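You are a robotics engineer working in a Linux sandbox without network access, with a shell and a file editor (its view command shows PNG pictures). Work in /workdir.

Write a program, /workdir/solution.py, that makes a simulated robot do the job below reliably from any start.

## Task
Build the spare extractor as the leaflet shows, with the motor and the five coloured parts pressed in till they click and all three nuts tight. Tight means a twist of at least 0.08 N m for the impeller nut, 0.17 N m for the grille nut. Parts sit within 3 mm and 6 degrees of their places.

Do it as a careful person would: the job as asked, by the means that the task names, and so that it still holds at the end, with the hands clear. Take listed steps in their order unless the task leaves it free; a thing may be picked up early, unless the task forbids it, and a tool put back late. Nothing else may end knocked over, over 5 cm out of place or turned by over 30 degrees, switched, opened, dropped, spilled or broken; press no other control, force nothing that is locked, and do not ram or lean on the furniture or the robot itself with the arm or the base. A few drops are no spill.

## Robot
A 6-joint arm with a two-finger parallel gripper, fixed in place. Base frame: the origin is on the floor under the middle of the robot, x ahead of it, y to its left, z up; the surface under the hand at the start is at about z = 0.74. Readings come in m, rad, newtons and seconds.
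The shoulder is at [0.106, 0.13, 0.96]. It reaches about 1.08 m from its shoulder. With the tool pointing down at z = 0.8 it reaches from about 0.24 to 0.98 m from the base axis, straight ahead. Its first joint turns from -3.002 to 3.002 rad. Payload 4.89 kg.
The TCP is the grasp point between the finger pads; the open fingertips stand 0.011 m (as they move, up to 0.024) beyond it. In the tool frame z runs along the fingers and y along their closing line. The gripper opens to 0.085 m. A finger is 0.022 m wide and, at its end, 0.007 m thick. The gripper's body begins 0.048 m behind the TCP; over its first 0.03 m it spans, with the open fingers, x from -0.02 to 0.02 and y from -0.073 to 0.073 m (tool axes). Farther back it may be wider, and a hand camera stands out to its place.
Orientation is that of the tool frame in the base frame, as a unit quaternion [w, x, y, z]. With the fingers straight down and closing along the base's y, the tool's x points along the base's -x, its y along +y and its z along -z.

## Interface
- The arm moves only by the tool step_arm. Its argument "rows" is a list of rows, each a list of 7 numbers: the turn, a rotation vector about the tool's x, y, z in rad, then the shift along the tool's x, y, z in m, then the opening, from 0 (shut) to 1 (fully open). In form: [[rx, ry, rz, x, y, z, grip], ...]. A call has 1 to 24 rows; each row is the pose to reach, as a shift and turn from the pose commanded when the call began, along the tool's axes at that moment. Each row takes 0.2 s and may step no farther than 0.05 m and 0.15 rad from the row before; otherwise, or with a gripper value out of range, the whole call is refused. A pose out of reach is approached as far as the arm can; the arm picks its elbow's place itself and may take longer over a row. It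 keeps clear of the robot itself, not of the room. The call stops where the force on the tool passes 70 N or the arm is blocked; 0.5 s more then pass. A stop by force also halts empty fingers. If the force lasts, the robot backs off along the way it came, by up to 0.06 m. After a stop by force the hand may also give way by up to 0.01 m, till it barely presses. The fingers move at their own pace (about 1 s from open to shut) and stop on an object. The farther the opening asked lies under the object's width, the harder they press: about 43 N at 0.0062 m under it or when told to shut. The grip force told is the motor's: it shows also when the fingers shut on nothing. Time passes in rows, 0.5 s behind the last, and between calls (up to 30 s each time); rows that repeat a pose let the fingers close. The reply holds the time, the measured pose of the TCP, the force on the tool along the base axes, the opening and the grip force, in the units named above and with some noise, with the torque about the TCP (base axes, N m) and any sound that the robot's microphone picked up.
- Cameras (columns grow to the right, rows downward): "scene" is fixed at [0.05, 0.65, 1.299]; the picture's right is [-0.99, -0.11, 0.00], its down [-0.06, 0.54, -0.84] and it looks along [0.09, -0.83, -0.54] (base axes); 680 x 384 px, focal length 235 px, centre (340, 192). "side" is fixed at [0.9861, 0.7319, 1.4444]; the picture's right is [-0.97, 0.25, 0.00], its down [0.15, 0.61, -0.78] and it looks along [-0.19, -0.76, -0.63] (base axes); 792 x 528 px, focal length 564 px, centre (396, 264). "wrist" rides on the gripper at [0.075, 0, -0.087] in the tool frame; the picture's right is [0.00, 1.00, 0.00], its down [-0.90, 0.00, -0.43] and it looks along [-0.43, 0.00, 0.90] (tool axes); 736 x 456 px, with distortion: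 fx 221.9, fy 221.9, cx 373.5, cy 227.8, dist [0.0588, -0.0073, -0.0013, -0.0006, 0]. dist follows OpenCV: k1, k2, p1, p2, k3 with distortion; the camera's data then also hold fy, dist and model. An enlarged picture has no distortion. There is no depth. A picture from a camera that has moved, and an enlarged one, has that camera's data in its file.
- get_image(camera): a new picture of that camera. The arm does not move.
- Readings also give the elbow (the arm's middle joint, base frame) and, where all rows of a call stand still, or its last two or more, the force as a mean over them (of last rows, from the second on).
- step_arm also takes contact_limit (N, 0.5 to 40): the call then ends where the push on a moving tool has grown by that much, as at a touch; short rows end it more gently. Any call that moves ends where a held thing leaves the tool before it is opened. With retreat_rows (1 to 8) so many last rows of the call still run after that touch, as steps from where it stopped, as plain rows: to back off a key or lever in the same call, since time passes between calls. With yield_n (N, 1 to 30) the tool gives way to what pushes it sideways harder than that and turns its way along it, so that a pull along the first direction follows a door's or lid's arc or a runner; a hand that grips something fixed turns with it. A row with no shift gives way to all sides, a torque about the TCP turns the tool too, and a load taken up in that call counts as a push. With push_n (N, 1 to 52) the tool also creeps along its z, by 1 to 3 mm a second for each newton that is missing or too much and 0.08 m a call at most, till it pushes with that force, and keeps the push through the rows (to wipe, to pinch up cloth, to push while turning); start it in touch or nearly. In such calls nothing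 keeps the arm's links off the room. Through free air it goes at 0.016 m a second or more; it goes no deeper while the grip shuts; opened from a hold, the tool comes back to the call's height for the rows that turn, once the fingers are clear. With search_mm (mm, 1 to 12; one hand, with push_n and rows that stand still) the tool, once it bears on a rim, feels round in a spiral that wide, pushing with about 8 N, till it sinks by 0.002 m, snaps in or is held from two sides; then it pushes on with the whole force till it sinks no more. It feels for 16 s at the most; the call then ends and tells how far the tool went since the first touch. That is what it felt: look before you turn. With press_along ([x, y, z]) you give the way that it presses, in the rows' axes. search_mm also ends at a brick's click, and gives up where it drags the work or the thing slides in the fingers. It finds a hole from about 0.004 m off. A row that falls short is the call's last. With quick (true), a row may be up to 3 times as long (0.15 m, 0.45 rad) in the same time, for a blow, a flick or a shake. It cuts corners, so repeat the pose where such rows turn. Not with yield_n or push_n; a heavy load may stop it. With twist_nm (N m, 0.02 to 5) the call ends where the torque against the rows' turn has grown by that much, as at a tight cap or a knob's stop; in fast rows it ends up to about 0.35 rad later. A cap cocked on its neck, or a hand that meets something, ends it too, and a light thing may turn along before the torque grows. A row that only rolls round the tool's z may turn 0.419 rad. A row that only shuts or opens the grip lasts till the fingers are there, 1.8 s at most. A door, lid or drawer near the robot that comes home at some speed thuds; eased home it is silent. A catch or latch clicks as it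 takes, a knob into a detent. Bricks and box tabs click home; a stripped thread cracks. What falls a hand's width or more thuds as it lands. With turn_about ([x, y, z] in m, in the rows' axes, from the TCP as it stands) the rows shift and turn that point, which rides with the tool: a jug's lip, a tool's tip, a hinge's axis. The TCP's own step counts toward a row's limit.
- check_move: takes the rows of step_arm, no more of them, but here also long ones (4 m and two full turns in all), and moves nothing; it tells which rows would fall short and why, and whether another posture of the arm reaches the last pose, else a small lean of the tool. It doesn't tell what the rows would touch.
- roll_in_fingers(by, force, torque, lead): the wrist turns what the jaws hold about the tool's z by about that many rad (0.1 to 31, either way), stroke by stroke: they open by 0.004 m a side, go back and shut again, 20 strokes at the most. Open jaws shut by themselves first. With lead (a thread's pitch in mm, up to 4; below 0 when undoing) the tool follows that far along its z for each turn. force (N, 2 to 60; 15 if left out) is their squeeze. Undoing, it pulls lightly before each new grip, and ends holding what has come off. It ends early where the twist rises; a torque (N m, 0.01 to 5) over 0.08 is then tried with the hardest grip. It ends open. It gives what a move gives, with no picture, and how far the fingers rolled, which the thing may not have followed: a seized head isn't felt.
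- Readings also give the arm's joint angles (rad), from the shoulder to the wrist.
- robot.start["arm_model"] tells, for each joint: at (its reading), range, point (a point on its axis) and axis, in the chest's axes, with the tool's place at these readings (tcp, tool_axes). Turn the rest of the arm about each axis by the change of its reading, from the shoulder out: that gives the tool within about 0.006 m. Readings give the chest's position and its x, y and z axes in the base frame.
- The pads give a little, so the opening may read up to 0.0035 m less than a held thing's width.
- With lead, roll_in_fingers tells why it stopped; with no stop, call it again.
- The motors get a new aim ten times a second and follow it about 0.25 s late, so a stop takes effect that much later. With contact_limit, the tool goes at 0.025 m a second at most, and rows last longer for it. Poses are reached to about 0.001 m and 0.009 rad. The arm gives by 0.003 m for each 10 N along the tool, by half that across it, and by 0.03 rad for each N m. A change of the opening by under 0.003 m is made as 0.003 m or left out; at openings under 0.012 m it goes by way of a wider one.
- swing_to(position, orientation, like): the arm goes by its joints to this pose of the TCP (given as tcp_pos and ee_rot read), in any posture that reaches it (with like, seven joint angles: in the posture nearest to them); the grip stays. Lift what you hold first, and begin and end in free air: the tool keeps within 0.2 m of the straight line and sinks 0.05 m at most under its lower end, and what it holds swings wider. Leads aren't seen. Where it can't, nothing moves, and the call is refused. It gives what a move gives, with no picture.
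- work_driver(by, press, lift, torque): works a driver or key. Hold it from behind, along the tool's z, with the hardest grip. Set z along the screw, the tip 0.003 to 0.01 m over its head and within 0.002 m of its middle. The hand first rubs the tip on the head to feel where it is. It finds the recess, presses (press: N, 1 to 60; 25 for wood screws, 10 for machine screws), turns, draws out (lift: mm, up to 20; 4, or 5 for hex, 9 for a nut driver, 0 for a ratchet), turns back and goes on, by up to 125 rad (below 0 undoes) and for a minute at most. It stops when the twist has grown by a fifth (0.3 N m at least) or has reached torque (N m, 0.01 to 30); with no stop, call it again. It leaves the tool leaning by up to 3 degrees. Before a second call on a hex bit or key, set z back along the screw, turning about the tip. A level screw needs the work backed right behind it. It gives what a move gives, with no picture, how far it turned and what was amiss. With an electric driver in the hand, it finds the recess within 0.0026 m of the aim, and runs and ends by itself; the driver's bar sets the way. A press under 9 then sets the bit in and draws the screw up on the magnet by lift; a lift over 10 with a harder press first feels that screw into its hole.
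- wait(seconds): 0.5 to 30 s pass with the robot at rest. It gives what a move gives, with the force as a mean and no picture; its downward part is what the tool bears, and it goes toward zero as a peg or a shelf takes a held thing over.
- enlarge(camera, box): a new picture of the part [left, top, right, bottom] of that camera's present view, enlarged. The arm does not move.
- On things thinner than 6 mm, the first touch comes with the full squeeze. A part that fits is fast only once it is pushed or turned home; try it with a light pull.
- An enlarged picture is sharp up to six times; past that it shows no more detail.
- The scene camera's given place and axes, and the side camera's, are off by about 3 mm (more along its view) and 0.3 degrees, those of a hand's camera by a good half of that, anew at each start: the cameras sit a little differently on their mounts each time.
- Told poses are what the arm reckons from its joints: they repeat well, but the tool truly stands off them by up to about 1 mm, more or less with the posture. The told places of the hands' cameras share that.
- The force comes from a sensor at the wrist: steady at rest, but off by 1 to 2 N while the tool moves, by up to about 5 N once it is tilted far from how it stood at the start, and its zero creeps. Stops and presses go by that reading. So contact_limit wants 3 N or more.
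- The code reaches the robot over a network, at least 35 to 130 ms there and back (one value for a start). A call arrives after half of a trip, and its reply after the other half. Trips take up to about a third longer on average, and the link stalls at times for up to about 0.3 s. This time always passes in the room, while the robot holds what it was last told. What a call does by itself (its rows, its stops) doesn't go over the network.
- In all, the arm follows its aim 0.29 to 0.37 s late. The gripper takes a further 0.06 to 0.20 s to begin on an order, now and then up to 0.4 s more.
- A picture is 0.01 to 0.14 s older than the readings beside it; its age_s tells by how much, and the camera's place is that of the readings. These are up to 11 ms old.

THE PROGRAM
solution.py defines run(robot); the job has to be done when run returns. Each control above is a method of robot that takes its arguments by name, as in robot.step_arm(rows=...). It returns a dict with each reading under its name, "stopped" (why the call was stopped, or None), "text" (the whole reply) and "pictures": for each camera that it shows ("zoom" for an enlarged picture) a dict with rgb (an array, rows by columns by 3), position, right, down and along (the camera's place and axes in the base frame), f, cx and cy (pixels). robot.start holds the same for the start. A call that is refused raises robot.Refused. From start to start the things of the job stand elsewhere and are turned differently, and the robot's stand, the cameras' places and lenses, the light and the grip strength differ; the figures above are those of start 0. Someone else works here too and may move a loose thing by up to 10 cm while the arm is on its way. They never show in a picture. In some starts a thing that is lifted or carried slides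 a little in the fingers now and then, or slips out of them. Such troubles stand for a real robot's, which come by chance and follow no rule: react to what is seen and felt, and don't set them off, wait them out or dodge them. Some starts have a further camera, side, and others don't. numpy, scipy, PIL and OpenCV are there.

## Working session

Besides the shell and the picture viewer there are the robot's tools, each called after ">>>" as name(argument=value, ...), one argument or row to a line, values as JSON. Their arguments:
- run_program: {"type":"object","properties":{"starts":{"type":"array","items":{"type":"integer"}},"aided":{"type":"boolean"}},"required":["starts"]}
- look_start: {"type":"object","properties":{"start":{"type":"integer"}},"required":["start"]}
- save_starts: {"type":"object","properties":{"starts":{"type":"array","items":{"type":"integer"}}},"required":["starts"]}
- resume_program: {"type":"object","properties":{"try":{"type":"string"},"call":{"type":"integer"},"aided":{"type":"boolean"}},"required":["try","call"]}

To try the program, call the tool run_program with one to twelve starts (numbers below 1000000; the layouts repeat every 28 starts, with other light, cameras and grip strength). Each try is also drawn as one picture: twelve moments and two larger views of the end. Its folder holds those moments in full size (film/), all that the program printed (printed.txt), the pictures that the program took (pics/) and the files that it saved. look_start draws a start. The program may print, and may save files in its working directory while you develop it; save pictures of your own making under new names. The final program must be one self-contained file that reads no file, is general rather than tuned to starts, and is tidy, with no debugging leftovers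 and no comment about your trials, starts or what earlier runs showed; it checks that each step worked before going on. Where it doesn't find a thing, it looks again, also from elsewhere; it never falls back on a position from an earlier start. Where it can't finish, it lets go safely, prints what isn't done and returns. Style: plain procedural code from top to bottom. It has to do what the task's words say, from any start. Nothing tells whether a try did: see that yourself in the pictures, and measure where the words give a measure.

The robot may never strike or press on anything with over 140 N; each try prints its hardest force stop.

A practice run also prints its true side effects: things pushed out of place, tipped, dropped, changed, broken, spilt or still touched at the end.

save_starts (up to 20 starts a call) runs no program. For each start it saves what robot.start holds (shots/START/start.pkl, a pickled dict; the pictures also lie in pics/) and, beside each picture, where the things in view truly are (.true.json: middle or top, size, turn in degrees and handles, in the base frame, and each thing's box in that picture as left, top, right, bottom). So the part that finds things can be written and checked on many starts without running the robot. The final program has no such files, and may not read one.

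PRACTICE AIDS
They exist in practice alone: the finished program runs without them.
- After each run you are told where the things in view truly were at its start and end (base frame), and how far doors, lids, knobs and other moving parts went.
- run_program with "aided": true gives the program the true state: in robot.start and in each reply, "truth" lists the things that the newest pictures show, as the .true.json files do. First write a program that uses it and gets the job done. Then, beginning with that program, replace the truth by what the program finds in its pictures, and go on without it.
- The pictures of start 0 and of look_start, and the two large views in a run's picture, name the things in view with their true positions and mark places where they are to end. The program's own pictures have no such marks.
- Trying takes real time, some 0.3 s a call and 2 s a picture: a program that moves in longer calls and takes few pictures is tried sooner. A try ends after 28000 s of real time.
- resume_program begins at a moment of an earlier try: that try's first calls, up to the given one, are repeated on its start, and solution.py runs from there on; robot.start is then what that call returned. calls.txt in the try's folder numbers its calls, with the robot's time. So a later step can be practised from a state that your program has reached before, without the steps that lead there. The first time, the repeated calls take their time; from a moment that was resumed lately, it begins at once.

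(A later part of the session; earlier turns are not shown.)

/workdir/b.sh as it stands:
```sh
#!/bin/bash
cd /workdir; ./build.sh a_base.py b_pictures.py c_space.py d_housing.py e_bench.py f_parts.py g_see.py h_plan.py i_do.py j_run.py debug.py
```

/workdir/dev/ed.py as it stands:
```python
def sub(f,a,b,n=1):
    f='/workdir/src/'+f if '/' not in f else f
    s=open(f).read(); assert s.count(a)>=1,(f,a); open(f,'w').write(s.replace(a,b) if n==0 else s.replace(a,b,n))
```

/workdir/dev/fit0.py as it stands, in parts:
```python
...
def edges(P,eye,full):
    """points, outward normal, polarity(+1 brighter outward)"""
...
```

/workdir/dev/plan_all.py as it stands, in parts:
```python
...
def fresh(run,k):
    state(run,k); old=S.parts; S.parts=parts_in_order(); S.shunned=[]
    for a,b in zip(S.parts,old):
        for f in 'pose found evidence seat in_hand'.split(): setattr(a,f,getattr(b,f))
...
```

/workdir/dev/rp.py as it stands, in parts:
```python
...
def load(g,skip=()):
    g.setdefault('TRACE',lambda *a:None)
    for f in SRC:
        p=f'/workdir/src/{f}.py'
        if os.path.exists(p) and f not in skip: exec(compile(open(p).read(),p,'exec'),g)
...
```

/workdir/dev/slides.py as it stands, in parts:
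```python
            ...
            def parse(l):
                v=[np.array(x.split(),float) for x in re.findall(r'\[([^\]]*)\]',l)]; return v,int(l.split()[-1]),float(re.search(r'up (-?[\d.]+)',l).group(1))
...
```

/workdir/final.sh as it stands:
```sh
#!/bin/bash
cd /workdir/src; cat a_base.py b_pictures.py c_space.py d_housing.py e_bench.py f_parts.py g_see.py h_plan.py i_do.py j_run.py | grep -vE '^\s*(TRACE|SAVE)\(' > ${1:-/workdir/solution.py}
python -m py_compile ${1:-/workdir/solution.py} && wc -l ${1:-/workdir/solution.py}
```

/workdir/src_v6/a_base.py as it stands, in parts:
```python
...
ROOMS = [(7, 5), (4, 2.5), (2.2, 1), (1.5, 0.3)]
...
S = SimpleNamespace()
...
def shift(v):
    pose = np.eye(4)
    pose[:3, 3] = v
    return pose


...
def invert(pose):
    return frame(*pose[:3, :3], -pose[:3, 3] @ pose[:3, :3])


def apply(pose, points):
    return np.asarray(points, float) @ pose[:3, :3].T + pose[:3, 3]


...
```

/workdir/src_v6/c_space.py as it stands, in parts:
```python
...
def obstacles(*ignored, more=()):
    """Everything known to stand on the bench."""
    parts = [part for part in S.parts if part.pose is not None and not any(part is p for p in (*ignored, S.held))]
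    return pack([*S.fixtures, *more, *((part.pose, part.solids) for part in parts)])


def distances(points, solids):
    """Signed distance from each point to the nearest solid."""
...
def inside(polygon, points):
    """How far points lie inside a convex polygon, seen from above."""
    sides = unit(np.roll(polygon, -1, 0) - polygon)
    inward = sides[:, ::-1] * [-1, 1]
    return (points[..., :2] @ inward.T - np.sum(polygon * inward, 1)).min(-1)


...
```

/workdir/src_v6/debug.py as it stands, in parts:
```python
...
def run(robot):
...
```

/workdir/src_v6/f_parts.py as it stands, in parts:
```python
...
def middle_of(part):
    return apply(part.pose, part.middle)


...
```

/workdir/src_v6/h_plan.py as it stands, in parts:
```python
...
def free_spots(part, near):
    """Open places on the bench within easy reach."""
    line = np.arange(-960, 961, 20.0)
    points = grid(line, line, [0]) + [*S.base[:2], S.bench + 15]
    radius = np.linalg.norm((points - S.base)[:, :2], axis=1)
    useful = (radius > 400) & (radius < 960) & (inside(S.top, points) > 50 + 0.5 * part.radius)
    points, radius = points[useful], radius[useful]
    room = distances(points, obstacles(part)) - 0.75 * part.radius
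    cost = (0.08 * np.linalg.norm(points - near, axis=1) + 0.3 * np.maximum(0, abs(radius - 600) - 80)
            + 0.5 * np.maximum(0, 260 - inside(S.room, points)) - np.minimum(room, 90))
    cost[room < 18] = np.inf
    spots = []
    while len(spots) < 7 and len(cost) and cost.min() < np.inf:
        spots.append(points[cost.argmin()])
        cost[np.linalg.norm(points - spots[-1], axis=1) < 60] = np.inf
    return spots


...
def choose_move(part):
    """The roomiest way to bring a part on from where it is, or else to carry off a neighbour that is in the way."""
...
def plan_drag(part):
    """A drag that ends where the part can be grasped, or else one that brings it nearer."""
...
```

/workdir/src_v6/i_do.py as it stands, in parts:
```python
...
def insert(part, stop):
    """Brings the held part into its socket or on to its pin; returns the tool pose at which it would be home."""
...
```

```bash
cd /workdir; cat dev/plan_all.py; cat > /tmp/unused.py <<'EOF'
import ast, sys
src = open(sys.argv[1]).read(); tree = ast.parse(src)
loads = {n.id for n in ast.walk(tree) if isinstance(n, ast.Name) and isinstance(n.ctx, ast.Load)}
attrs = {n.attr for n in ast.walk(tree) if isinstance(n, ast.Attribute) and isinstance(n.ctx, ast.Load)}
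for f in tree.body:
    if isinstance(f, ast.FunctionDef):
        if f.name not in loads and f.name != 'run': print('unused function', f.name)
        ld = {n.id for n in ast.walk(f) if isinstance(n, ast.Name) and isinstance(n.ctx, ast.Load)}
        st = {n.id for n in ast.walk(f) if isinstance(n, ast.Name) and isinstance(n.ctx, ast.Store)} | {a.arg for a in f.args.args}
        for v in st - ld - {'_'}: print(f.name, 'unused', v)
    if isinstance(f, ast.Assign):
        for n in ast.walk(f):
            if isinstance(n, ast.Name) and isinstance(n.ctx, ast.Store) and n.id not in loads: print('unused constant', n.id)
for n in ast.walk(tree):
    if isinstance(n, ast.Attribute) and isinstance(n.ctx, ast.Store) and n.attr not in attrs: print('attribute never read', n.attr)
    if isinstance(n, ast.Call) and getattr(n.func, 'id', '') == 'SimpleNamespace':
        for k in n.keywords:
            if k.arg not in attrs: print('field never read', k.arg)
EOF
python /tmp/unused.py solution.py; grep -nE "TRACE|SAVE|truth|open\(|pickle|sleep" solution.py; wc -l solution.py src/[a-j]_*.py
```

```text
import os; os.environ['OMP_NUM_THREADS']=os.environ['OPENBLAS_NUM_THREADS']='1'
import sys,glob,pickle,time,multiprocessing as mp
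sys.path.insert(0,'/workdir/dev'); from why import *
def fresh(run,k):
    state(run,k); old=S.parts; S.parts=parts_in_order(); S.shunned=[]
    for a,b in zip(S.parts,old):
        for f in 'pose found evidence seat in_hand'.split(): setattr(a,f,getattr(b,f))
def one(job):
    run,seed=job; rng=np.random.default_rng(seed); st=pickle.load(open(f'/workdir/runs/{run}/states.pkl','rb'))
    fresh(run,'terminal block0'); out=[]; t=time.time()
    for part in S.parts:
        if part.pose is None: continue
        c=middle_of(part)
        if seed: part.pose=shift(rng.normal(0,1.2,3)*[1,1,0])@turn_about(c,Z*rng.normal(0,.03))@part.pose
        if seed and part.ends and rng.uniform()<.5: part.pose=end_for_end(part,part.pose)
    if seed: S.fixtures[1:]=[(shift(d)@p,r) for d in [rng.normal(0,4,3)*[1,1,0]] for p,r in S.fixtures[1:]]
    for part in S.parts:
        s=''
        while part.pose is not None and part.seat is None and len(s)<8:
            m=choose_move(part)
            if m is None:
                try: tool,way=plan_drag(part); part.pose=shift(way)@part.pose; s+='D'; continue
                except Trouble: s+='FAIL'; part.pose=None; part.found=False; break
            mv,a,b=m; s+=('!' if mv is not part else '')+str([r[0] for r in ROOMS].index(round((a.opening-a.width)/2,1)))
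            mv.pose=b.pose; mv.seat=b.seat
        out.append(s)
    return run,int(run.split('start')[1])%28,seed,' '.join(out),round(time.time()-t)
if __name__=='__main__':
    runs={}
    for d in sorted(glob.glob('/workdir/runs/*')):
        r=os.path.basename(d)
        if r>='024' and os.path.exists(d+'/states.pkl') and 'terminal block0' in pickle.load(open(d+'/states.pkl','rb')): runs[int(r.split('start')[1])%28]=r
    print(len(runs),sorted(set(range(28))-set(runs)))
    for r in mp.Pool(2).imap(one,[(runs[k],s) for k in sorted(runs) for s in range(int(sys.argv[1]))]):
        if set(r[3])-set('0 ') or '0000' in r[3]: print(*r,flush=True)
  1922 solution.py
   191 src/a_base.py
   165 src/b_pictures.py
   257 src/c_space.py
   144 src/d_housing.py
   106 src/e_bench.py
   140 src/f_parts.py
   295 src/g_see.py
   237 src/h_plan.py
   310 src/i_do.py
   102 src/j_run.py
  3869 total
```

```bash
cd /workdir; cat > /tmp/spots.py <<'EOF'
import os; os.environ['OMP_NUM_THREADS']=os.environ['OPENBLAS_NUM_THREADS']='1'
import sys,glob,pickle,multiprocessing as mp
sys.path.insert(0,'/workdir/dev'); from plan_all import *
def two(run):
    fresh(run,'terminal block0'); out=[]; edges=[]; t=time.time(); worst=0
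    for part in S.parts:
        s=''
        while part.pose is not None and part.seat is None and len(s)<8:
            t1=time.time(); m=choose_move(part); worst=max(worst,time.time()-t1)
            if m is None:
                try: tool,way=plan_drag(part); part.pose=shift(way)@part.pose; s+='D'; continue
                except Trouble: s+='FAIL'; part.pose=None; part.found=False; break
            mv,a,b=m; s+=('!' if mv is not part else '')+str([r[0] for r in ROOMS].index(round((a.opening-a.width)/2,1)))
            mv.pose=b.pose; mv.seat=b.seat
            if b.seat is None: edges.append((inside(S.top,middle_of(mv)), np.linalg.norm((b.pose-a.pose)[:2,3]), distances(middle_of(mv)[None],obstacles(mv))[0]))
        out.append(s)
    return int(run.split('start')[1])%28,' '.join(out),edges,worst
if __name__=='__main__':
    runs={}
    for d in sorted(glob.glob('/workdir/runs/*')):
        r=os.path.basename(d)
        if '024'<=r<'046' and os.path.exists(d+'/states.pkl') and 'terminal block0' in pickle.load(open(d+'/states.pkl','rb')): runs[int(r.split('start')[1])%28]=r
    R=mp.Pool(2).map(two,[runs[k] for k in sorted(runs)])
    for k,s,e,w in R:
        if set(s)-set('0 ') or '0000' in s: print(k,s)
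    E=np.array([e for r in R for e in r[2]])
    print(len(R),'moves',len(E),'worst',round(max(r[3] for r in R),1))
    for name,col in zip(('edge','carry','room'),E.T): print(name,np.percentile(col,[0,10,25,50,75,90,100]).round())
EOF
head -20 dev/why.py | cut -c1-200; ./b.sh; time python /tmp/spots.py
```

```text
import sys; sys.path.insert(0,'/workdir/dev'); import rp, cv2, numpy as np, pickle
np.set_printoptions(precision=2,suppress=True,linewidth=200,legacy='1.25')
rp.load(globals())
def why(goal,width,rises=(0,40,115,270)):
    solids, load = obstacles(), None if S.held is None else apply(S.held.in_hand, S.held.skin)
    lowest, target = min(S.tool[2, 3], goal[2, 3]), joints_for(goal)
    print('from',S.joints,S.tool[:3,3],'to',target,goal[:3,3])
    for rise in rises:
        lifts = [raised(pose, lowest + rise) for pose in (S.tool, goal) if pose[2, 3] < lowest + rise]
        if any(j is None for j in lifts): print(rise,'unreach',[j is None for j in lifts]); continue
        route=[S.joints,*lifts,target]
        for w in {round(S.width),round(width or S.width)}:
            ends = [(arm_frames(joints)[-1][:3, 3], min(clearances(joints, w, solids, load))) for joints in (route[0], route[-1])]
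            bad=None
            for i,(a,b) in enumerate(zip(route,route[1:])):
                for joints in joint_path(a,b,12,0.1):
                    place = arm_frames(joints)[-1][:3, 3]; needed = min([14.0] + [gap - 0.7 + 0.1 * np.linalg.norm(place - point) for point, gap in ends]); c=clearances(joints,w,solids,load)
                    if min(c)<needed and not bad: bad=(i,place.round(),np.round(c,1),round(needed,1),[round(e[1],1) for e in ends])
            print(rise,w,bad)
def state(run,name): return rp.state(globals(),run,name)
2008 /workdir/solution.py
7 00 000 00 00 00 D000 0 0 0 0 0 0
9 000 00 00 00 00 100 0 0 0 00 00 0
15 00 000 00 00 100 00 0 0 0 0 0 0
20 00 00 000 00 000 00 0 0 0 0 0 10
24 00 000 100 000 00 00 0 0 0 0 0 0
28 moves 258 worst 6.0
edge [ 58.  63.  69.  84. 158. 232. 354.]
carry [  7.  13.  13.  70. 193. 346. 808.]
room [ 71.  88. 100. 106. 113. 127. 267.]
real	0m37.599s
user	1m11.914s
sys	0m0.753s
```

```bash
cd /workdir; python - <<'EOF'
import sys
sys.path.insert(0, 'dev')
from ed import sub
f='src/h_plan.py'
sub(f, '''    """Open places on the bench within easy reach."""''', '''    """Open places on the bench, within easy reach and well away from its edges."""''')
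sub(f, '''            + 0.5 * np.maximum(0, 260 - inside(S.room, points)) - np.minimum(room, 90))''',
'''            + 0.5 * np.maximum(0, 260 - inside(S.room, points)) + 0.5 * np.maximum(0, 160 - inside(S.top, points))
            - np.minimum(room, 90))''')
EOF
./b.sh; time python /tmp/spots.py
```

```text
2009 /workdir/solution.py
7 00 000 00 00 00 D000 0 0 0 0 0 0
9 000 00 00 00 00 100 0 0 0 00 00 0
15 00 000 00 00 100 00 0 0 0 0 0 0
20 00 00 000 00 000 00 0 0 0 0 0 10
24 00 000 100 000 00 00 0 0 0 0 0 0
28 moves 258 worst 6.0
edge [ 68. 126. 153. 168. 203. 264. 370.]
carry [  9.  13.  13. 100. 318. 473. 777.]
room [ 52.  78.  99. 104. 112. 125. 211.]
real	0m39.366s
user	1m16.981s
sys	0m0.610s
```

```bash
cd /workdir; python - <<'EOF'
s=open('/tmp/spots.py').read()
s=s.replace("distances(middle_of(mv)[None],obstacles(mv))[0]))","distances(middle_of(mv)[None],obstacles(mv))[0], abs(apply(invert(S.housing),np.linspace(a.pose[:3,3],b.pose[:3,3],40))[:,:2]).max(1).min()))")
s+="    print('over housing',(E[:,3]<115).sum(),'near',(E[:,3]<150).sum())\n"
open('/tmp/spots.py','w').write(s)
EOF
cp src/h_plan.py /tmp/h_new.py
for v in "0.08 0.0 160" "0.08 0.5 160" "0.15 0.6 150" "0.22 0.7 150"; do set -- $v; sed -e "s/cost = (0.08 \*/cost = ($1 */" -e "s/0.5 \* np.maximum(0, 160 - inside(S.top/$2 * np.maximum(0, $3 - inside(S.top/" /tmp/h_new.py > src/h_plan.py; ./b.sh >/dev/null; echo "== $v"; python /tmp/spots.py | grep -E "FAIL|moves|edge|carry|room|over"; done; cp /tmp/h_new.py src/h_plan.py
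```

```text
== 0.08 0.0 160
28 moves 258 worst 6.2
edge [ 58.  63.  69.  84. 158. 232. 354.]
carry [  7.  13.  13.  70. 193. 346. 808.]
room [ 71.  88. 100. 106. 113. 127. 267.]
over housing 24 near 54
== 0.08 0.5 160
28 moves 258 worst 6.5
edge [ 68. 126. 153. 168. 203. 264. 370.]
carry [  9.  13.  13. 100. 318. 473. 777.]
room [ 52.  78.  99. 104. 112. 125. 211.]
over housing 51 near 84
== 0.15 0.6 150
28 moves 258 worst 5.8
edge [ 69. 119. 144. 158. 196. 250. 361.]
carry [  7.  13.  15.  71. 203. 362. 755.]
room [ 52.  72.  91. 102. 110. 124. 225.]
over housing 35 near 68
== 0.22 0.7 150
28 moves 258 worst 6.5
edge [ 64. 100. 139. 155. 191. 259. 364.]
carry [  7.  13.  13.  56. 133. 257. 652.]
room [ 36.  67.  81. 100. 108. 123. 225.]
over housing 22 near 56
```

```bash
cd /workdir; sed -e "s/cost = (0.08 \*/cost = (0.22 */" -e "s/0.5 \* np.maximum(0, 160 - inside(S.top/0.7 * np.maximum(0, 150 - inside(S.top/" /tmp/h_new.py > src/h_plan.py; ./b.sh; sed -i "s/if r>='024' and/if '024'<=r<'046' and/" dev/plan_all.py; time python dev/plan_all.py 4 | grep -E "FAIL|D|!|^28" ; ./final.sh; awk 'length>120' solution.py; python /tmp/unused.py solution.py; cp solution.py final_v3.py; diff final_v2.py final_v3.py
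```

```text
2009 /workdir/solution.py
28 []
038_start119 7 0 00 000 00 00 00 D000 0 0 0 0 0 0 8
038_start119 7 1 00 00 00 00 00 D000 0 0 0 0 0 0 8
038_start119 7 2 00 000 00 00 00 D000 0 0 00 0 0 0 8
038_start119 7 3 00 00 00 00 00 D000 0 0 00 0 0 0 8
1923 /workdir/solution.py
1396c1396
<     """Open places on the bench within easy reach."""
---
>     """Open places on the bench, within easy reach and well away from its edges."""
1403,1404c1403,1405
<     cost = (0.08 * np.linalg.norm(points - near, axis=1) + 0.3 * np.maximum(0, abs(radius - 600) - 80)
<             + 0.5 * np.maximum(0, 260 - inside(S.room, points)) - np.minimum(room, 90))
---
>     cost = (0.22 * np.linalg.norm(points - near, axis=1) + 0.3 * np.maximum(0, abs(radius - 600) - 80)
>             + 0.5 * np.maximum(0, 260 - inside(S.room, points)) + 0.7 * np.maximum(0, 150 - inside(S.top, points))
>             - np.minimum(room, 90))
real	2m28.258s
user	4m49.527s
sys	0m1.894s
```

>>> run_program(
  starts=[466,467,468,469,470,472,473,474,476,477,478,479],
)

```text
start 466: the program ran to its end; ended at 1815 s after 764 calls; force stops 0; side effects: none; picture: runs/050_start466/film.png
truly, at the start (base frame, m): inlet ring middle [0.575, -0.028, 0.754], turned -134.0 degrees; fan impeller middle [0.841, 0.204, 0.752], turned -111.0 degrees; fan grille middle [0.722, 0.741, 0.766], turned 84.0 degrees; timer module middle [0.75, -0.08, 0.751], turned 54.0 degrees; humidity sensor middle [0.739, 0.185, 0.749], turned -4.0 degrees; terminal block middle [0.671, 0.207, 0.748], turned -157.0 degrees; motor capacitor middle [0.613, 0.58, 0.75], turned 142.0 degrees; pilot lamp middle [0.573, 0.391, 0.747], turned 7.0 degrees; fan motor middle [0.71, 0.084, 0.76], turned -56.0 degrees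; impeller nut middle [0.593, 0.327, 0.746], turned -171.0 degrees; grille nut middle [0.523, 0.381, 0.747], turned 101.0 degrees; grille nut middle [0.869, 0.582, 0.747], turned 175.0 degrees
truly, at the end (base frame, m): inlet ring middle [0.73, 0.401, 0.813], turned -96.0 degrees; fan impeller middle [0.73, 0.399, 0.819], turned -94.0 degrees; fan grille middle [0.731, 0.401, 0.825], turned 90.0 degrees; timer module middle [0.66, 0.466, 0.813], turned -90.0 degrees; humidity sensor middle [0.66, 0.332, 0.813], turned 90.0 degrees; terminal block middle [0.802, 0.464, 0.813], turned 90.0 degrees; motor capacitor middle [0.798, 0.332, 0.813], turned -163.0 degrees; pilot lamp middle [0.655, 0.4, 0.813], turned -133.0 degrees; fan motor middle [0.73, 0.4, 0.8], turned -142.0 degrees; impeller nut middle [0.73, 0.4, 0.838], turned -172.0 degrees; grille nut middle [0.73, 0.324, 0.839], turned 68.0 degrees; grille nut middle [0.73, 0.476, 0.839], turned -53.0 degrees; extractor fan leaflet middle [1.065, 0.433, 0.873], turned -101.0 degrees
The extractor is built.

start 467: the program ran to its end; ended at 1736 s after 710 calls; force stops 0; side effects: none; picture: runs/050_start467/film.png
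truly, at the start (base frame, m): inlet ring middle [0.526, -0.406, 0.754], turned -54.0 degrees; fan impeller middle [0.612, -0.191, 0.752], turned -112.0 degrees; fan grille middle [0.917, 0.045, 0.766], turned -114.0 degrees; timer module middle [0.309, -0.269, 0.751], turned 61.0 degrees; humidity sensor middle [0.619, 0.09, 0.749], turned 158.0 degrees; terminal block middle [0.551, -0.118, 0.748], turned 152.0 degrees; motor capacitor middle [0.769, 0.196, 0.75], turned 81.0 degrees; pilot lamp middle [0.692, 0.188, 0.747], turned 92.0 degrees; fan motor middle [0.743, -0.429, 0.76], turned -176.0 degrees; impeller nut middle [0.821, -0.155, 0.746], turned -72.0 degrees; grille nut middle [0.836, 0.246, 0.747], turned 71.0 degrees; grille nut middle [0.469, -0.13, 0.747], turned 178.0 degrees
truly, at the end (base frame, m): inlet ring middle [0.729, -0.092, 0.813], turned -30.0 degrees; fan impeller middle [0.728, -0.093, 0.819], turned -123.0 degrees; fan grille middle [0.729, -0.092, 0.825], turned -135.0 degrees; timer module middle [0.726, 0.004, 0.812], turned 45.0 degrees; humidity sensor middle [0.631, -0.091, 0.813], turned 45.0 degrees; terminal block middle [0.824, -0.098, 0.813], turned -135.0 degrees; motor capacitor middle [0.728, -0.188, 0.812], turned 149.0 degrees; pilot lamp middle [0.675, -0.039, 0.813], turned -31.0 degrees; fan motor middle [0.728, -0.092, 0.8], turned -176.0 degrees; impeller nut middle [0.728, -0.092, 0.838], turned -42.0 degrees; grille nut middle [0.782, -0.038, 0.839], turned 32.0 degrees; grille nut middle [0.675, -0.146, 0.839], turned 154.0 degrees; extractor fan leaflet middle [0.977, -0.26, 0.873], turned -139.0 degrees
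The extractor is built.

start 468: the program ran to its end; ended at 1754 s after 757 calls; force stops 0; side effects: none; picture: runs/050_start468/film.png
truly, at the start (base frame, m): inlet ring middle [0.599, -0.379, 0.754], turned -107.0 degrees; fan impeller middle [0.468, -0.106, 0.752], turned -123.0 degrees; fan grille middle [0.957, 0.116, 0.766], turned -92.0 degrees; timer module middle [0.796, -0.239, 0.751], turned -84.0 degrees; humidity sensor middle [0.346, -0.25, 0.749], turned -42.0 degrees; terminal block middle [0.414, -0.251, 0.748], turned -147.0 degrees; motor capacitor middle [0.68, 0.044, 0.75], turned 158.0 degrees; pilot lamp middle [0.821, 0.248, 0.747], turned 106.0 degrees; fan motor middle [0.57, -0.175, 0.76], turned -152.0 degrees; impeller nut middle [0.634, -0.225, 0.746], turned -70.0 degrees; grille nut middle [0.657, 0.143, 0.747], turned 112.0 degrees; grille nut middle [0.766, 0.039, 0.747], turned 105.0 degrees
truly, at the end (base frame, m): inlet ring middle [0.729, -0.091, 0.813], turned -79.0 degrees; fan impeller middle [0.728, -0.093, 0.819], turned -109.0 degrees; fan grille middle [0.729, -0.092, 0.825], turned -135.0 degrees; timer module middle [0.725, 0.004, 0.812], turned 45.0 degrees; humidity sensor middle [0.631, -0.091, 0.813], turned -135.0 degrees; terminal block middle [0.824, -0.098, 0.813], turned 45.0 degrees; motor capacitor middle [0.728, -0.188, 0.812], turned 165.0 degrees; pilot lamp middle [0.675, -0.039, 0.813], turned -49.0 degrees; fan motor middle [0.728, -0.092, 0.8], turned 118.0 degrees; impeller nut middle [0.728, -0.092, 0.838], turned -66.0 degrees; grille nut middle [0.782, -0.038, 0.839], turned 86.0 degrees; grille nut middle [0.675, -0.146, 0.839], turned 81.0 degrees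; extractor fan leaflet middle [0.928, -0.349, 0.873], turned -126.0 degrees
the timer has moved
the arm was stopped: stopped in row 5: the held thing left the tool; the commanded pose is now the measured one
The extractor is built.

start 469: the program ran to its end; ended at 1916 s after 849 calls; force stops 0; side effects: none; picture: runs/050_start469/film.png
truly, at the start (base frame, m): inlet ring middle [0.587, -0.465, 0.754], turned 129.0 degrees; fan impeller middle [0.718, -0.335, 0.752], turned 13.0 degrees; fan grille middle [1.12, -0.06, 0.766], turned -83.0 degrees; timer module middle [0.548, -0.262, 0.751], turned -75.0 degrees; humidity sensor middle [0.504, -0.378, 0.749], turned 79.0 degrees; terminal block middle [0.788, -0.394, 0.748], turned 41.0 degrees; motor capacitor middle [1.036, 0.258, 0.75], turned 29.0 degrees; pilot lamp middle [0.835, -0.005, 0.747], turned 153.0 degrees; fan motor middle [0.656, -0.148, 0.76], turned 25.0 degrees; impeller nut middle [0.574, -0.171, 0.746], turned 48.0 degrees; grille nut middle [0.716, -0.205, 0.747], turned 146.0 degrees; grille nut middle [0.972, 0.063, 0.747], turned -74.0 degrees
truly, at the end (base frame, m): inlet ring middle [0.87, -0.162, 0.813], turned 157.0 degrees; fan impeller middle [0.871, -0.162, 0.819], turned 36.0 degrees; fan grille middle [0.869, -0.163, 0.825], turned 45.0 degrees; timer module middle [0.867, -0.067, 0.812], turned -136.0 degrees; humidity sensor middle [0.772, -0.161, 0.813], turned 45.0 degrees; terminal block middle [0.966, -0.168, 0.812], turned -135.0 degrees; motor capacitor middle [0.87, -0.259, 0.812], turned -67.0 degrees; pilot lamp middle [0.817, -0.11, 0.813], turned -177.0 degrees; fan motor middle [0.87, -0.163, 0.8], turned 148.0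 degrees; impeller nut middle [0.87, -0.163, 0.838], turned 66.0 degrees; grille nut middle [0.816, -0.217, 0.839], turned 78.0 degrees; grille nut middle [0.923, -0.109, 0.839], turned -99.0 degrees; extractor fan leaflet middle [0.992, -0.466, 0.873], turned -149.0 degrees
the arm was stopped: stopped in row 14: the held thing left the tool; the commanded pose is now the measured one
the arm was stopped: stopped in row 5: the held thing left the tool; the commanded pose is now the measured one
The extractor is built.

start 470: the program ran to its end; ended at 2127 s after 823 calls; force stops 0; side effects: none; picture: runs/050_start470/film.png
truly, at the start (base frame, m): inlet ring middle [0.195, -0.828, 0.754], turned -167.0 degrees; fan impeller middle [0.339, -0.659, 0.752], turned 37.0 degrees; fan grille middle [0.847, -0.621, 0.766], turned -94.0 degrees; timer module middle [0.346, -0.417, 0.751], turned 160.0 degrees; humidity sensor middle [0.538, -0.524, 0.749], turned -158.0 degrees; terminal block middle [0.078, -0.542, 0.748], turned 156.0 degrees; motor capacitor middle [0.507, -0.742, 0.75], turned -13.0 degrees; pilot lamp middle [0.688, -0.626, 0.747], turned 152.0 degrees; fan motor middle [0.222, -0.492, 0.76], turned 165.0 degrees; impeller nut middle [0.122, -0.663, 0.746], turned -94.0 degrees; grille nut middle [0.39, -0.493, 0.747], turned 127.0 degrees; grille nut middle [0.731, -0.463, 0.747], turned 9.0 degrees
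truly, at the end (base frame, m): inlet ring middle [0.499, -0.63, 0.813], turned -143.0 degrees; fan impeller middle [0.501, -0.629, 0.819], turned 45.0 degrees; fan grille middle [0.499, -0.63, 0.825], turned -1.0 degrees; timer module middle [0.566, -0.56, 0.813], turned 0.0 degrees; humidity sensor middle [0.432, -0.56, 0.812], turned 0.0 degrees; terminal block middle [0.563, -0.702, 0.814], turned 0.0 degrees; pilot lamp middle [0.5, -0.555, 0.813], turned 87.0 degrees; fan motor middle [0.5, -0.63, 0.8], turned 108.0 degrees; impeller nut middle [0.5, -0.63, 0.838], turned -63.0 degrees; grille nut middle [0.424, -0.63, 0.839], turned 105.0 degrees; grille nut middle [0.576, -0.63, 0.839], turned -19.0 degrees; extractor fan leaflet middle [0.499, -0.923, 0.873], turned 170.0 degrees
the arm was stopped: stopped in row 5: the held thing left the tool; the commanded pose is now the measured one
The extractor is built.

start 472: the program ran to its end; ended at 1824 s after 803 calls; force stops 0; side effects: none; picture: runs/050_start472/film.png
truly, at the start (base frame, m): inlet ring middle [0.715, 0.403, 0.754], turned 37.0 degrees; fan impeller middle [0.598, 0.586, 0.752], turned -51.0 degrees; fan grille middle [0.255, 0.917, 0.766], turned -28.0 degrees; timer module middle [0.386, 0.557, 0.751], turned 74.0 degrees; humidity sensor middle [0.415, 0.478, 0.749], turned -140.0 degrees; terminal block middle [0.661, 0.523, 0.748], turned -79.0 degrees; motor capacitor middle [0.097, 0.773, 0.75], turned -114.0 degrees; pilot lamp middle [0.263, 0.688, 0.747], turned -99.0 degrees; fan motor middle [0.566, 0.312, 0.76], turned -152.0 degrees; impeller nut middle [0.594, 0.477, 0.746], turned 145.0 degrees; grille nut middle [0.258, 0.569,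 0.747], turned -56.0 degrees; grille nut middle [0.487, 0.416, 0.747], turned 165.0 degrees
truly, at the end (base frame, m): inlet ring middle [0.446, 0.657, 0.813], turned 81.0 degrees; fan impeller middle [0.447, 0.657, 0.819], turned -19.0 degrees; fan grille middle [0.447, 0.658, 0.825], turned -45.0 degrees; timer module middle [0.349, 0.655, 0.813], turned 135.0 degrees; humidity sensor middle [0.444, 0.56, 0.812], turned 136.0 degrees; terminal block middle [0.451, 0.754, 0.813], turned 134.0 degrees; motor capacitor middle [0.542, 0.658, 0.812], turned -134.0 degrees; pilot lamp middle [0.392, 0.605, 0.813], turned -99.0 degrees; fan motor middle [0.445, 0.658, 0.8], turned -130.0 degrees; impeller nut middle [0.445, 0.658, 0.838], turned 155.0 degrees; grille nut middle [0.392, 0.711, 0.839], turned -68.0 degrees; grille nut middle [0.499, 0.604, 0.839], turned 171.0 degrees; extractor fan leaflet middle [0.713, 0.82, 0.873], turned -37.0 degrees
the humidity sensor has moved
the arm was stopped: stopped in row 5: the held thing left the tool; the commanded pose is now the measured one
The extractor is built.

start 473: the program ran to its end; ended at 1728 s after 701 calls; force stops 0; side effects: none; picture: runs/050_start473/film.png
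truly, at the start (base frame, m): inlet ring middle [0.515, -0.709, 0.754], turned 124.0 degrees; fan impeller middle [0.695, -0.485, 0.752], turned 48.0 degrees; fan grille middle [0.514, 0.074, 0.766], turned -25.0 degrees; timer module middle [0.479, -0.513, 0.751], turned -34.0 degrees; humidity sensor middle [0.591, -0.44, 0.749], turned 171.0 degrees; terminal block middle [0.586, -0.539, 0.748], turned -144.0 degrees; motor capacitor middle [0.469, -0.241, 0.75], turned 104.0 degrees; pilot lamp middle [0.428, -0.146, 0.747], turned -88.0 degrees; fan motor middle [0.433, -0.378, 0.76], turned 60.0 degrees; impeller nut middle [0.423, -0.473, 0.746], turned 97.0 degrees; grille nut middle [0.427, -0.195, 0.747], turned -128.0 degrees; grille nut middle [0.516, -0.424, 0.747], turned 125.0 degrees
truly, at the end (base frame, m): inlet ring middle [0.58, -0.25, 0.813], turned 160.0 degrees; fan impeller middle [0.581, -0.249, 0.819], turned 62.0 degrees; fan grille middle [0.58, -0.25, 0.825], turned -90.0 degrees; timer module middle [0.51, -0.184, 0.812], turned 90.0 degrees; humidity sensor middle [0.51, -0.318, 0.812], turned -90.0 degrees; terminal block middle [0.652, -0.186, 0.813], turned 90.0 degrees; motor capacitor middle [0.648, -0.318, 0.813], turned 172.0 degrees; pilot lamp middle [0.505, -0.25, 0.813], turned 72.0 degrees; fan motor middle [0.58, -0.25, 0.8], turned 144.0 degrees; impeller nut middle [0.58, -0.25, 0.838], turned 116.0 degrees; grille nut middle [0.58, -0.174, 0.839], turned -124.0 degrees; grille nut middle [0.58, -0.326, 0.839], turned 117.0 degrees; extractor fan leaflet middle [0.903, -0.336, 0.873], turned -82.0 degrees
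The extractor is built.

start 474: the program ran to its end; ended at 1898 s after 868 calls; force stops 1, the hardest at 70 N; side effects: none; picture: runs/050_start474/film.png
truly, at the start (base frame, m): inlet ring middle [0.702, -0.351, 0.754], turned -56.0 degrees; fan impeller middle [0.679, -0.135, 0.752], turned 45.0 degrees; fan grille middle [1.11, 0.058, 0.766], turned -156.0 degrees; timer module middle [0.578, -0.369, 0.751], turned 6.0 degrees; humidity sensor middle [0.503, -0.465, 0.749], turned 10.0 degrees; terminal block middle [0.575, -0.169, 0.748], turned -70.0 degrees; motor capacitor middle [0.864, -0.027, 0.75], turned -45.0 degrees; pilot lamp middle [0.927, 0.142, 0.747], turned -19.0 degrees; fan motor middle [0.617, -0.238, 0.76], turned 99.0 degrees; impeller nut middle [0.572, -0.455, 0.746], turned 173.0 degrees; grille nut middle [0.745, 0.033, 0.747], turned -158.0 degrees; grille nut middle [0.807, -0.033, 0.747], turned -104.0 degrees
truly, at the end (base frame, m): inlet ring middle [0.834, -0.199, 0.813], turned -44.0 degrees; fan impeller middle [0.835, -0.197, 0.819], turned 56.0 degrees; fan grille middle [0.834, -0.198, 0.825], turned -135.0 degrees; timer module middle [0.832, -0.102, 0.812], turned 45.0 degrees; humidity sensor middle [0.737, -0.197, 0.812], turned 45.0 degrees; terminal block middle [0.931, -0.204, 0.813], turned 45.0 degrees; motor capacitor middle [0.834, -0.294, 0.813], turned 91.0 degrees; pilot lamp middle [0.781, -0.145, 0.813], turned 147.0 degrees; fan motor middle [0.834, -0.198, 0.8], turned 152.0 degrees; impeller nut middle [0.834, -0.198, 0.838], turned -152.0 degrees; grille nut middle [0.781, -0.252, 0.839], turned 163.0 degrees; grille nut middle [0.888, -0.144, 0.839], turned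 -100.0 degrees; extractor fan leaflet middle [1.028, -0.453, 0.873], turned -143.0 degrees
the capacitor did not go in
The extractor is built.

start 476: the program ran to its end; ended at 1768 s after 722 calls; force stops 0; side effects: none; picture: runs/050_start476/film.png
truly, at the start (base frame, m): inlet ring middle [0.569, -0.433, 0.754], turned -34.0 degrees; fan impeller middle [0.784, -0.367, 0.752], turned -121.0 degrees; fan grille middle [1.033, 0.129, 0.766], turned -173.0 degrees; timer module middle [0.548, -0.268, 0.751], turned 18.0 degrees; humidity sensor middle [0.456, -0.256, 0.749], turned 76.0 degrees; terminal block middle [0.424, -0.371, 0.748], turned 82.0 degrees; motor capacitor middle [0.75, -0.022, 0.75], turned -153.0 degrees; pilot lamp middle [0.813, 0.07, 0.747], turned 94.0 degrees; fan motor middle [0.694, -0.224, 0.76], turned 50.0 degrees; impeller nut middle [0.558, -0.182, 0.746], turned -45.0 degrees; grille nut middle [0.658, -0.101, 0.747], turned -101.0 degrees; grille nut middle [0.907, 0.002, 0.747], turned -106.0 degrees
truly, at the end (base frame, m): inlet ring middle [0.835, -0.127, 0.813], turned -6.0 degrees; fan impeller middle [0.834, -0.129, 0.819], turned -112.0 degrees; fan grille middle [0.834, -0.127, 0.825], turned -135.0 degrees; timer module middle [0.832, -0.031, 0.813], turned 45.0 degrees; humidity sensor middle [0.737, -0.126, 0.813], turned 45.0 degrees; terminal block middle [0.93, -0.133, 0.812], turned 44.0 degrees; motor capacitor middle [0.835, -0.224, 0.813], turned 141.0 degrees; pilot lamp middle [0.781, -0.074, 0.813], turned 176.0 degrees; fan motor middle [0.834, -0.127, 0.8], turned -23.0 degrees; impeller nut middle [0.834, -0.127, 0.838], turned -35.0 degrees; grille nut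 middle [0.888, -0.074, 0.839], turned -105.0 degrees; grille nut middle [0.781, -0.181, 0.839], turned -154.0 degrees; extractor fan leaflet middle [1.13, -0.252, 0.873], turned -134.0 degrees
The extractor is built.

start 477: the program ran to its end; ended at 1880 s after 789 calls; force stops 1, the hardest at 70 N; side effects: none; picture: runs/050_start477/film.png
truly, at the start (base frame, m): inlet ring middle [0.64, -0.532, 0.754], turned 37.0 degrees; fan impeller middle [0.731, -0.411, 0.752], turned 42.0 degrees; fan grille middle [1.09, -0.027, 0.766], turned -45.0 degrees; timer module middle [0.466, -0.38, 0.751], turned -150.0 degrees; humidity sensor middle [0.503, -0.437, 0.749], turned -73.0 degrees; terminal block middle [0.511, -0.334, 0.748], turned 109.0 degrees; motor capacitor middle [0.725, -0.103, 0.75], turned 150.0 degrees; pilot lamp middle [0.845, -0.036, 0.747], turned -156.0 degrees; fan motor middle [0.668, -0.286, 0.76], turned 53.0 degrees; impeller nut middle [0.401, -0.35, 0.746], turned 60.0 degrees; grille nut middle [0.995, 0.121, 0.747], turned -25.0 degrees; grille nut middle [0.595, -0.168, 0.747], turned -35.0 degrees
truly, at the end (base frame, m): inlet ring middle [0.799, -0.233, 0.813], turned 65.0 degrees; fan impeller middle [0.799, -0.232, 0.819], turned 63.0 degrees; fan grille middle [0.799, -0.233, 0.825], turned 45.0 degrees; timer module middle [0.796, -0.137, 0.812], turned -135.0 degrees; humidity sensor middle [0.701, -0.232, 0.812], turned 45.0 degrees; terminal block middle [0.895, -0.239, 0.813], turned 45.0 degrees; motor capacitor middle [0.799, -0.33, 0.814], turned 164.0 degrees; pilot lamp middle [0.746, -0.18, 0.813], turned 176.0 degrees; fan motor middle [0.799, -0.234, 0.8], turned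 137.0 degrees; impeller nut middle [0.799, -0.234, 0.838], turned 100.0 degrees; grille nut middle [0.853, -0.18, 0.839], turned -42.0 degrees; grille nut middle [0.745, -0.287, 0.839], turned -46.0 degrees; extractor fan leaflet middle [1.012, -0.455, 0.873], turned -130.0 degrees
The extractor is built.

start 478: the program ran to its end; ended at 1813 s after 766 calls; force stops 0; side effects: none; picture: runs/050_start478/film.png
truly, at the start (base frame, m): inlet ring middle [0.478, -0.535, 0.754], turned -140.0 degrees; fan impeller middle [0.669, -0.35, 0.752], turned 80.0 degrees; fan grille middle [1.029, -0.021, 0.766], turned -63.0 degrees; timer module middle [0.639, -0.173, 0.751], turned -109.0 degrees; humidity sensor middle [0.541, -0.437, 0.749], turned 132.0 degrees; terminal block middle [0.58, -0.285, 0.748], turned 88.0 degrees; motor capacitor middle [0.73, -0.112, 0.75], turned -94.0 degrees; pilot lamp middle [0.868, 0.078, 0.747], turned -138.0 degrees; fan motor middle [0.578, -0.132, 0.76], turned 124.0 degrees; impeller nut middle [0.864, -0.105, 0.746], turned -65.0 degrees; grille nut middle [0.659, -0.08, 0.747], turned -14.0 degrees; grille nut middle [0.747, -0.037, 0.747], turned -97.0 degrees
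truly, at the end (base frame, m): inlet ring middle [0.799, -0.234, 0.813], turned -94.0 degrees; fan impeller middle [0.799, -0.232, 0.819], turned 100.0 degrees; fan grille middle [0.799, -0.234, 0.825], turned -135.0 degrees; timer module middle [0.796, -0.137, 0.812], turned 45.0 degrees; humidity sensor middle [0.701, -0.232, 0.813], turned 45.0 degrees; terminal block middle [0.895, -0.239, 0.813], turned 44.0 degrees; motor capacitor middle [0.799, -0.329, 0.813], turned -85.0 degrees; pilot lamp middle [0.746, -0.18, 0.813], turned 70.0 degrees; fan motor middle [0.799, -0.233, 0.8], turned 132.0 degrees; impeller nut middle [0.799, -0.233, 0.838], turned -119.0 degrees; grille nut middle [0.745, -0.287, 0.839], turned -57.0 degrees; grille nut middle [0.853, -0.18, 0.839], turned -115.0 degrees; extractor fan leaflet middle [0.895, -0.468, 0.873], turned -130.0 degrees
the arm was stopped: stopped in row 6: the held thing left the tool; the commanded pose is now the measured one
The extractor is built.

start 479: the program ran to its end; ended at 1738 s after 713 calls; force stops 0; side effects: none; picture: runs/050_start479/film.png
truly, at the start (base frame, m): inlet ring middle [0.455, -0.469, 0.754], turned 95.0 degrees; fan impeller middle [0.526, -0.311, 0.752], turned 42.0 degrees; fan grille middle [1.002, 0.02, 0.766], turned -120.0 degrees; timer module middle [0.692, -0.539, 0.751], turned -35.0 degrees; terminal block middle [0.358, -0.374, 0.748], turned -36.0 degrees; motor capacitor middle [0.752, 0.082, 0.75], turned 61.0 degrees; pilot lamp middle [0.737, -0.066, 0.747], turned 72.0 degrees; fan motor middle [0.607, -0.129, 0.76], turned 96.0 degrees; impeller nut middle [0.489, -0.234, 0.746], turned -113.0 degrees; grille nut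 middle [0.848, -0.165, 0.747], turned -16.0 degrees; grille nut middle [0.839, -0.061, 0.747], turned 75.0 degrees
truly, at the end (base frame, m): inlet ring middle [0.728, -0.233, 0.813], turned 138.0 degrees; fan impeller middle [0.729, -0.232, 0.819], turned 60.0 degrees; fan grille middle [0.729, -0.234, 0.825], turned -135.0 degrees; timer module middle [0.725, -0.137, 0.812], turned 45.0 degrees; terminal block middle [0.824, -0.239, 0.813], turned 45.0 degrees; motor capacitor middle [0.728, -0.33, 0.813], turned 130.0 degrees; pilot lamp middle [0.675, -0.18, 0.813], turned 151.0 degrees; fan motor middle [0.728, -0.233, 0.8], turned -177.0 degrees; impeller nut middle [0.728, -0.233, 0.838], turned -108.0 degrees; grille nut middle [0.675, -0.287, 0.839], turned -105.0 degrees; grille nut middle [0.782, -0.18, 0.839], turned 61.0 degrees; extractor fan leaflet middle [1.003, -0.401, 0.873], turned -118.0 degrees
the terminal block has moved
The extractor is built.
```

```bash
cd /workdir; cmp solution.py final_v3.py && cmp solution.py runs/050_start479/solution.py && echo "solution.py is the tried version"; python - <<'EOF'
from PIL import Image, ImageDraw
import json, glob, os, numpy as np
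cent={470:(0.5,-0.63),479:(0.728,-0.233),474:(0.834,-0.198),477:(0.799,-0.234)}
o=Image.new('RGB',(1650,1364))
for r,(s,c) in enumerate(cent.items()):
    good=[]
    for f in sorted(glob.glob(f'/workdir/runs/050_start{s}/pics/*.json')):
        j=json.load(open(f))
        if 'position' not in j or 'zoom' not in f: continue
        p,a=np.array(j['position']),np.array(j['along'])
        if a[2]>-0.3: continue
        hit=p+a*(0.8-p[2])/a[2]
        if np.linalg.norm(hit[:2]-c)<0.05 and j['f']<480: good.append(f[:-5]+'.png')
    print(s,[os.path.basename(g)[:3] for g in good])
    for i,g in enumerate(good[-6:-3] if len(good)>6 else good[:3]):
        m=Image.open(g).convert('RGB').resize((550,341)); ImageDraw.Draw(m).text((4,4),f'{s} {os.path.basename(g)}',fill=(255,255,0)); o.paste(m,(i*550,r*341))
o.save('/tmp/v050.png')
EOF
```

```text
solution.py is the tried version
470 ['020', '540', '614', '652', '692', '695', '721', '745']
479 ['023', '519', '592', '625', '667', '670']
474 ['024', '648', '731', '773', '834', '837']
477 ['022', '534', '537', '538', '606', '650', '723', '726']
```

View /tmp/v050.png

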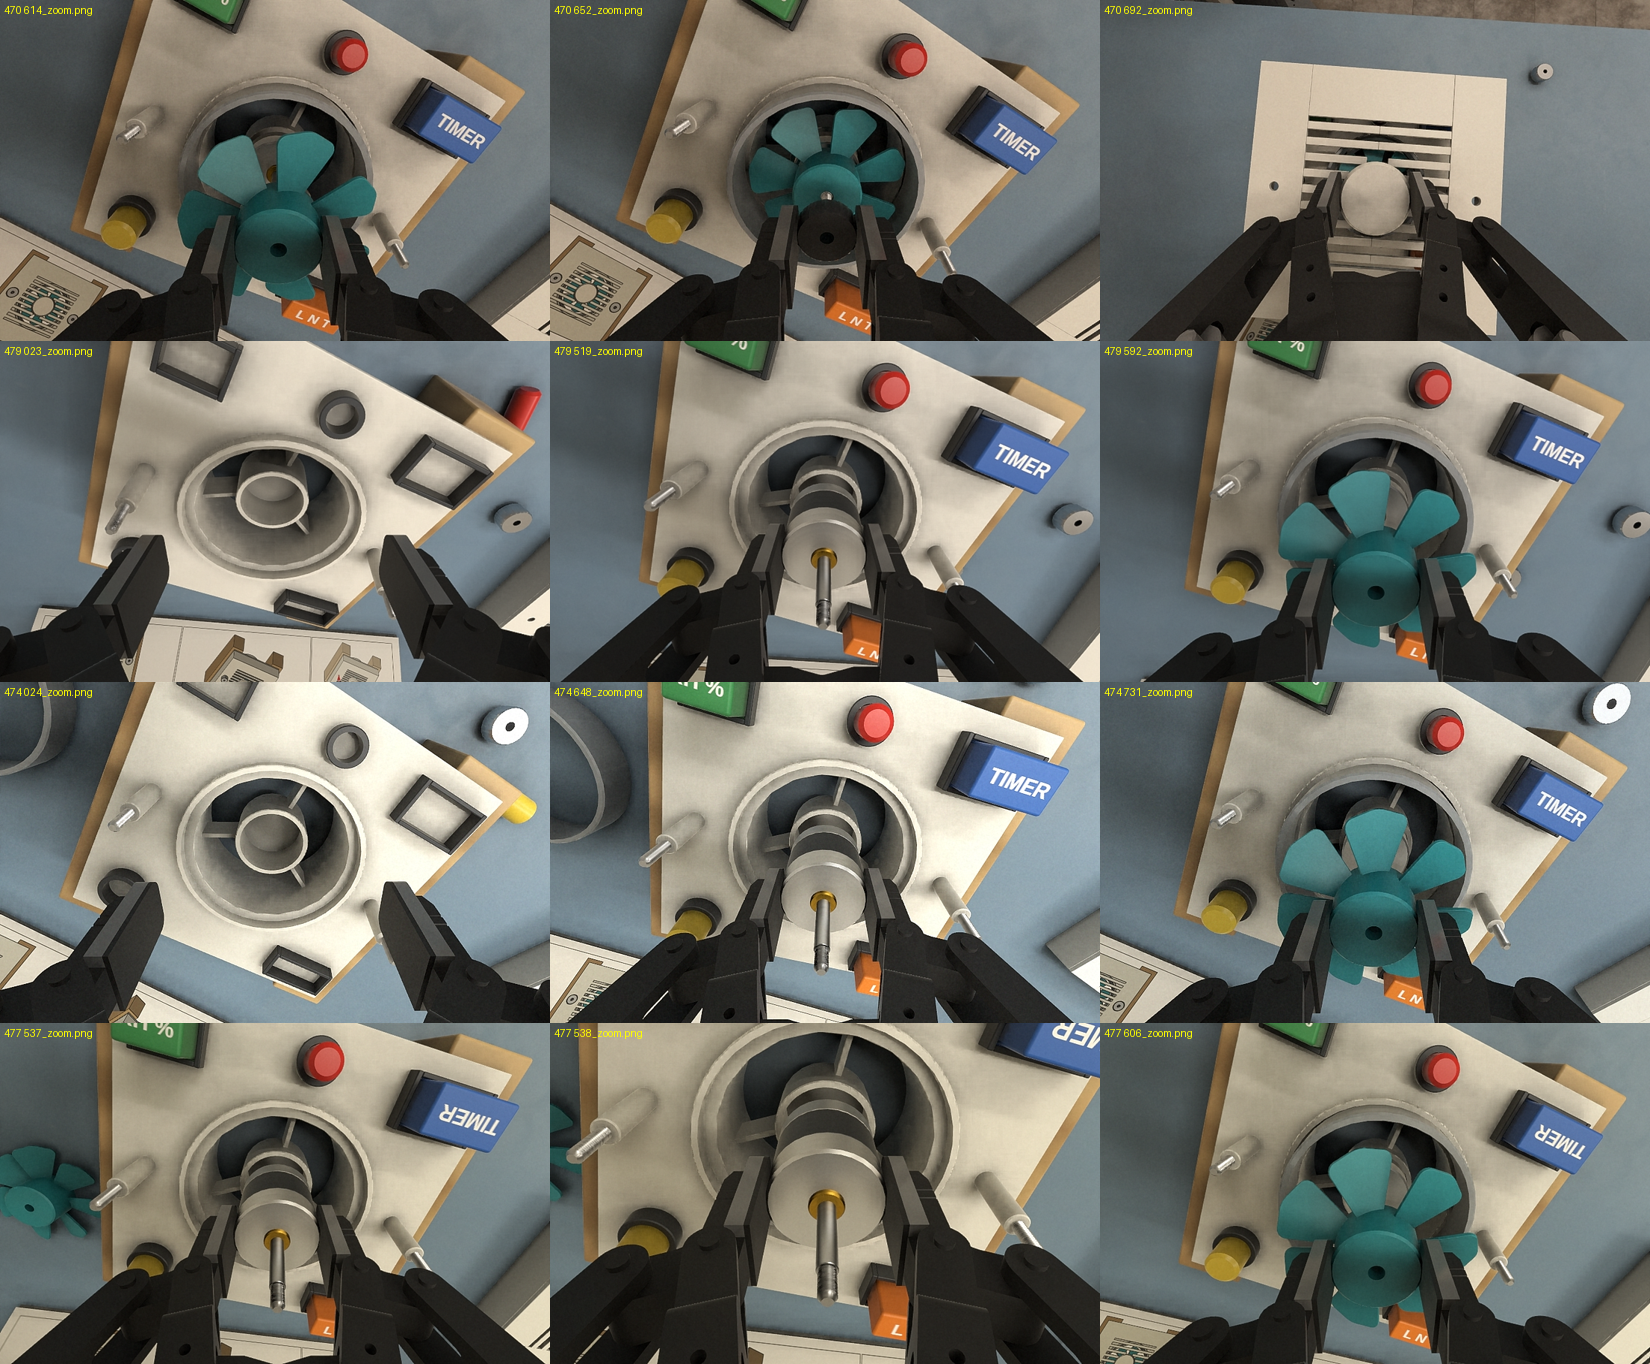

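```bash
cd /workdir; ls pics dev | tr '\n' ' '; ls /tmp/*leaf* 2>/dev/null; python - <<'EOF'
import json,glob
f=sorted(glob.glob('/workdir/start0/pics/*.json')); print(f)
f=sorted(glob.glob('/workdir/shots/*/pics/*wrist.true.json'))[0]
j=json.load(open(f)); print(json.dumps(j)[:1500])
EOF
```

```text
dev: P0.pkl a.png b.png calls.py crops.py drops.py dump_hand.py ed.py exp1.py fit0.py hand3.py hand4.py heights.py housings.pkl inhand.py lay.py lib0.py m_scene_0.png m_scene_18.png m_scene_27.png m_scene_9.png m_side_0.png m_side_18.png m_side_27.png m_side_9.png m_wrist_0.png m_wrist_18.png m_wrist_27.png m_wrist_9.png mc.py mc_edge.py mkresume.py mont.py moved.py overlay.py picks.py picks2.py plan_all.py plan_test.py probe.py probe2.py rp.py show.sh slides.py t.py t2.py tile.py tilts.py tr.sh truth.py where.py why.py  pics: ['/workdir/start0/pics/000_scene.json', '/workdir/start0/pics/000_side.json', '/workdir/start0/pics/000_wrist.json']
{"time_s": 0.0, "things": [{"name": "inlet ring", "centre": [0.569, -0.433, 0.754], "size": [0.104, 0.104, 0.028], "yaw": -34.0, "tilt": 0, "foot_top_z": [0.74, 0.768], "box": [123, 123, 201, 185]}, {"name": "fan impeller", "centre": [0.784, -0.367, 0.752], "size": [0.085, 0.086, 0.025], "yaw": -121.0, "tilt": 0, "foot_top_z": [0.74, 0.765], "box": [215, 235, 255, 268]}, {"name": "fan grille", "centre": [1.033, 0.13, 0.766], "size": [0.19, 0.19, 0.053], "yaw": -173.0, "tilt": 0, "foot_top_z": [0.74, 0.793], "box": [397, 297, 471, 360]}, {"name": "timer module", "centre": [0.548, -0.267, 0.751], "size": [0.036, 0.022, 0.027], "yaw": 18.0, "tilt": 90, "foot_top_z": [0.74, 0.762], "box": [239, 132, 268, 158]}, {"name": "humidity sensor", "centre": [0.456, -0.256, 0.749], "size": [0.026, 0.018, 0.027], "yaw": 76.0, "tilt": 90, "foot_top_z":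 [0.74, 0.758], "box": [235, 73, 257, 98]}, {"name": "terminal block", "centre": [0.424, -0.371, 0.748], "size": [0.04, 0.016, 0.027], "yaw": 82.0, "tilt": 90, "foot_top_z": [0.74, 0.756], "box": [147, 45, 186, 73]}, {"name": "motor capacitor", "centre": [0.75, -0.022, 0.75], "size": [0.02, 0.02, 0.027], "yaw": -153.0, "tilt": 90, "foot_top_z": [0.738, 0.761], "box": [376, 233, 389, 245]}, {"name": "pilot lamp", "centre": [0.813, 0.07, 0.747], "size": [0.014, 0.014, 0.027], "yaw": 94.0, "tilt": 90, "foot_top_z": [0.739, 0.755], "box": [416, 255, 422, 266]}, {"name": "fan motor", "centre": [0.694, -0.224, 0.76], "size": [0.04, 0.04, 0.08], "yaw"
```

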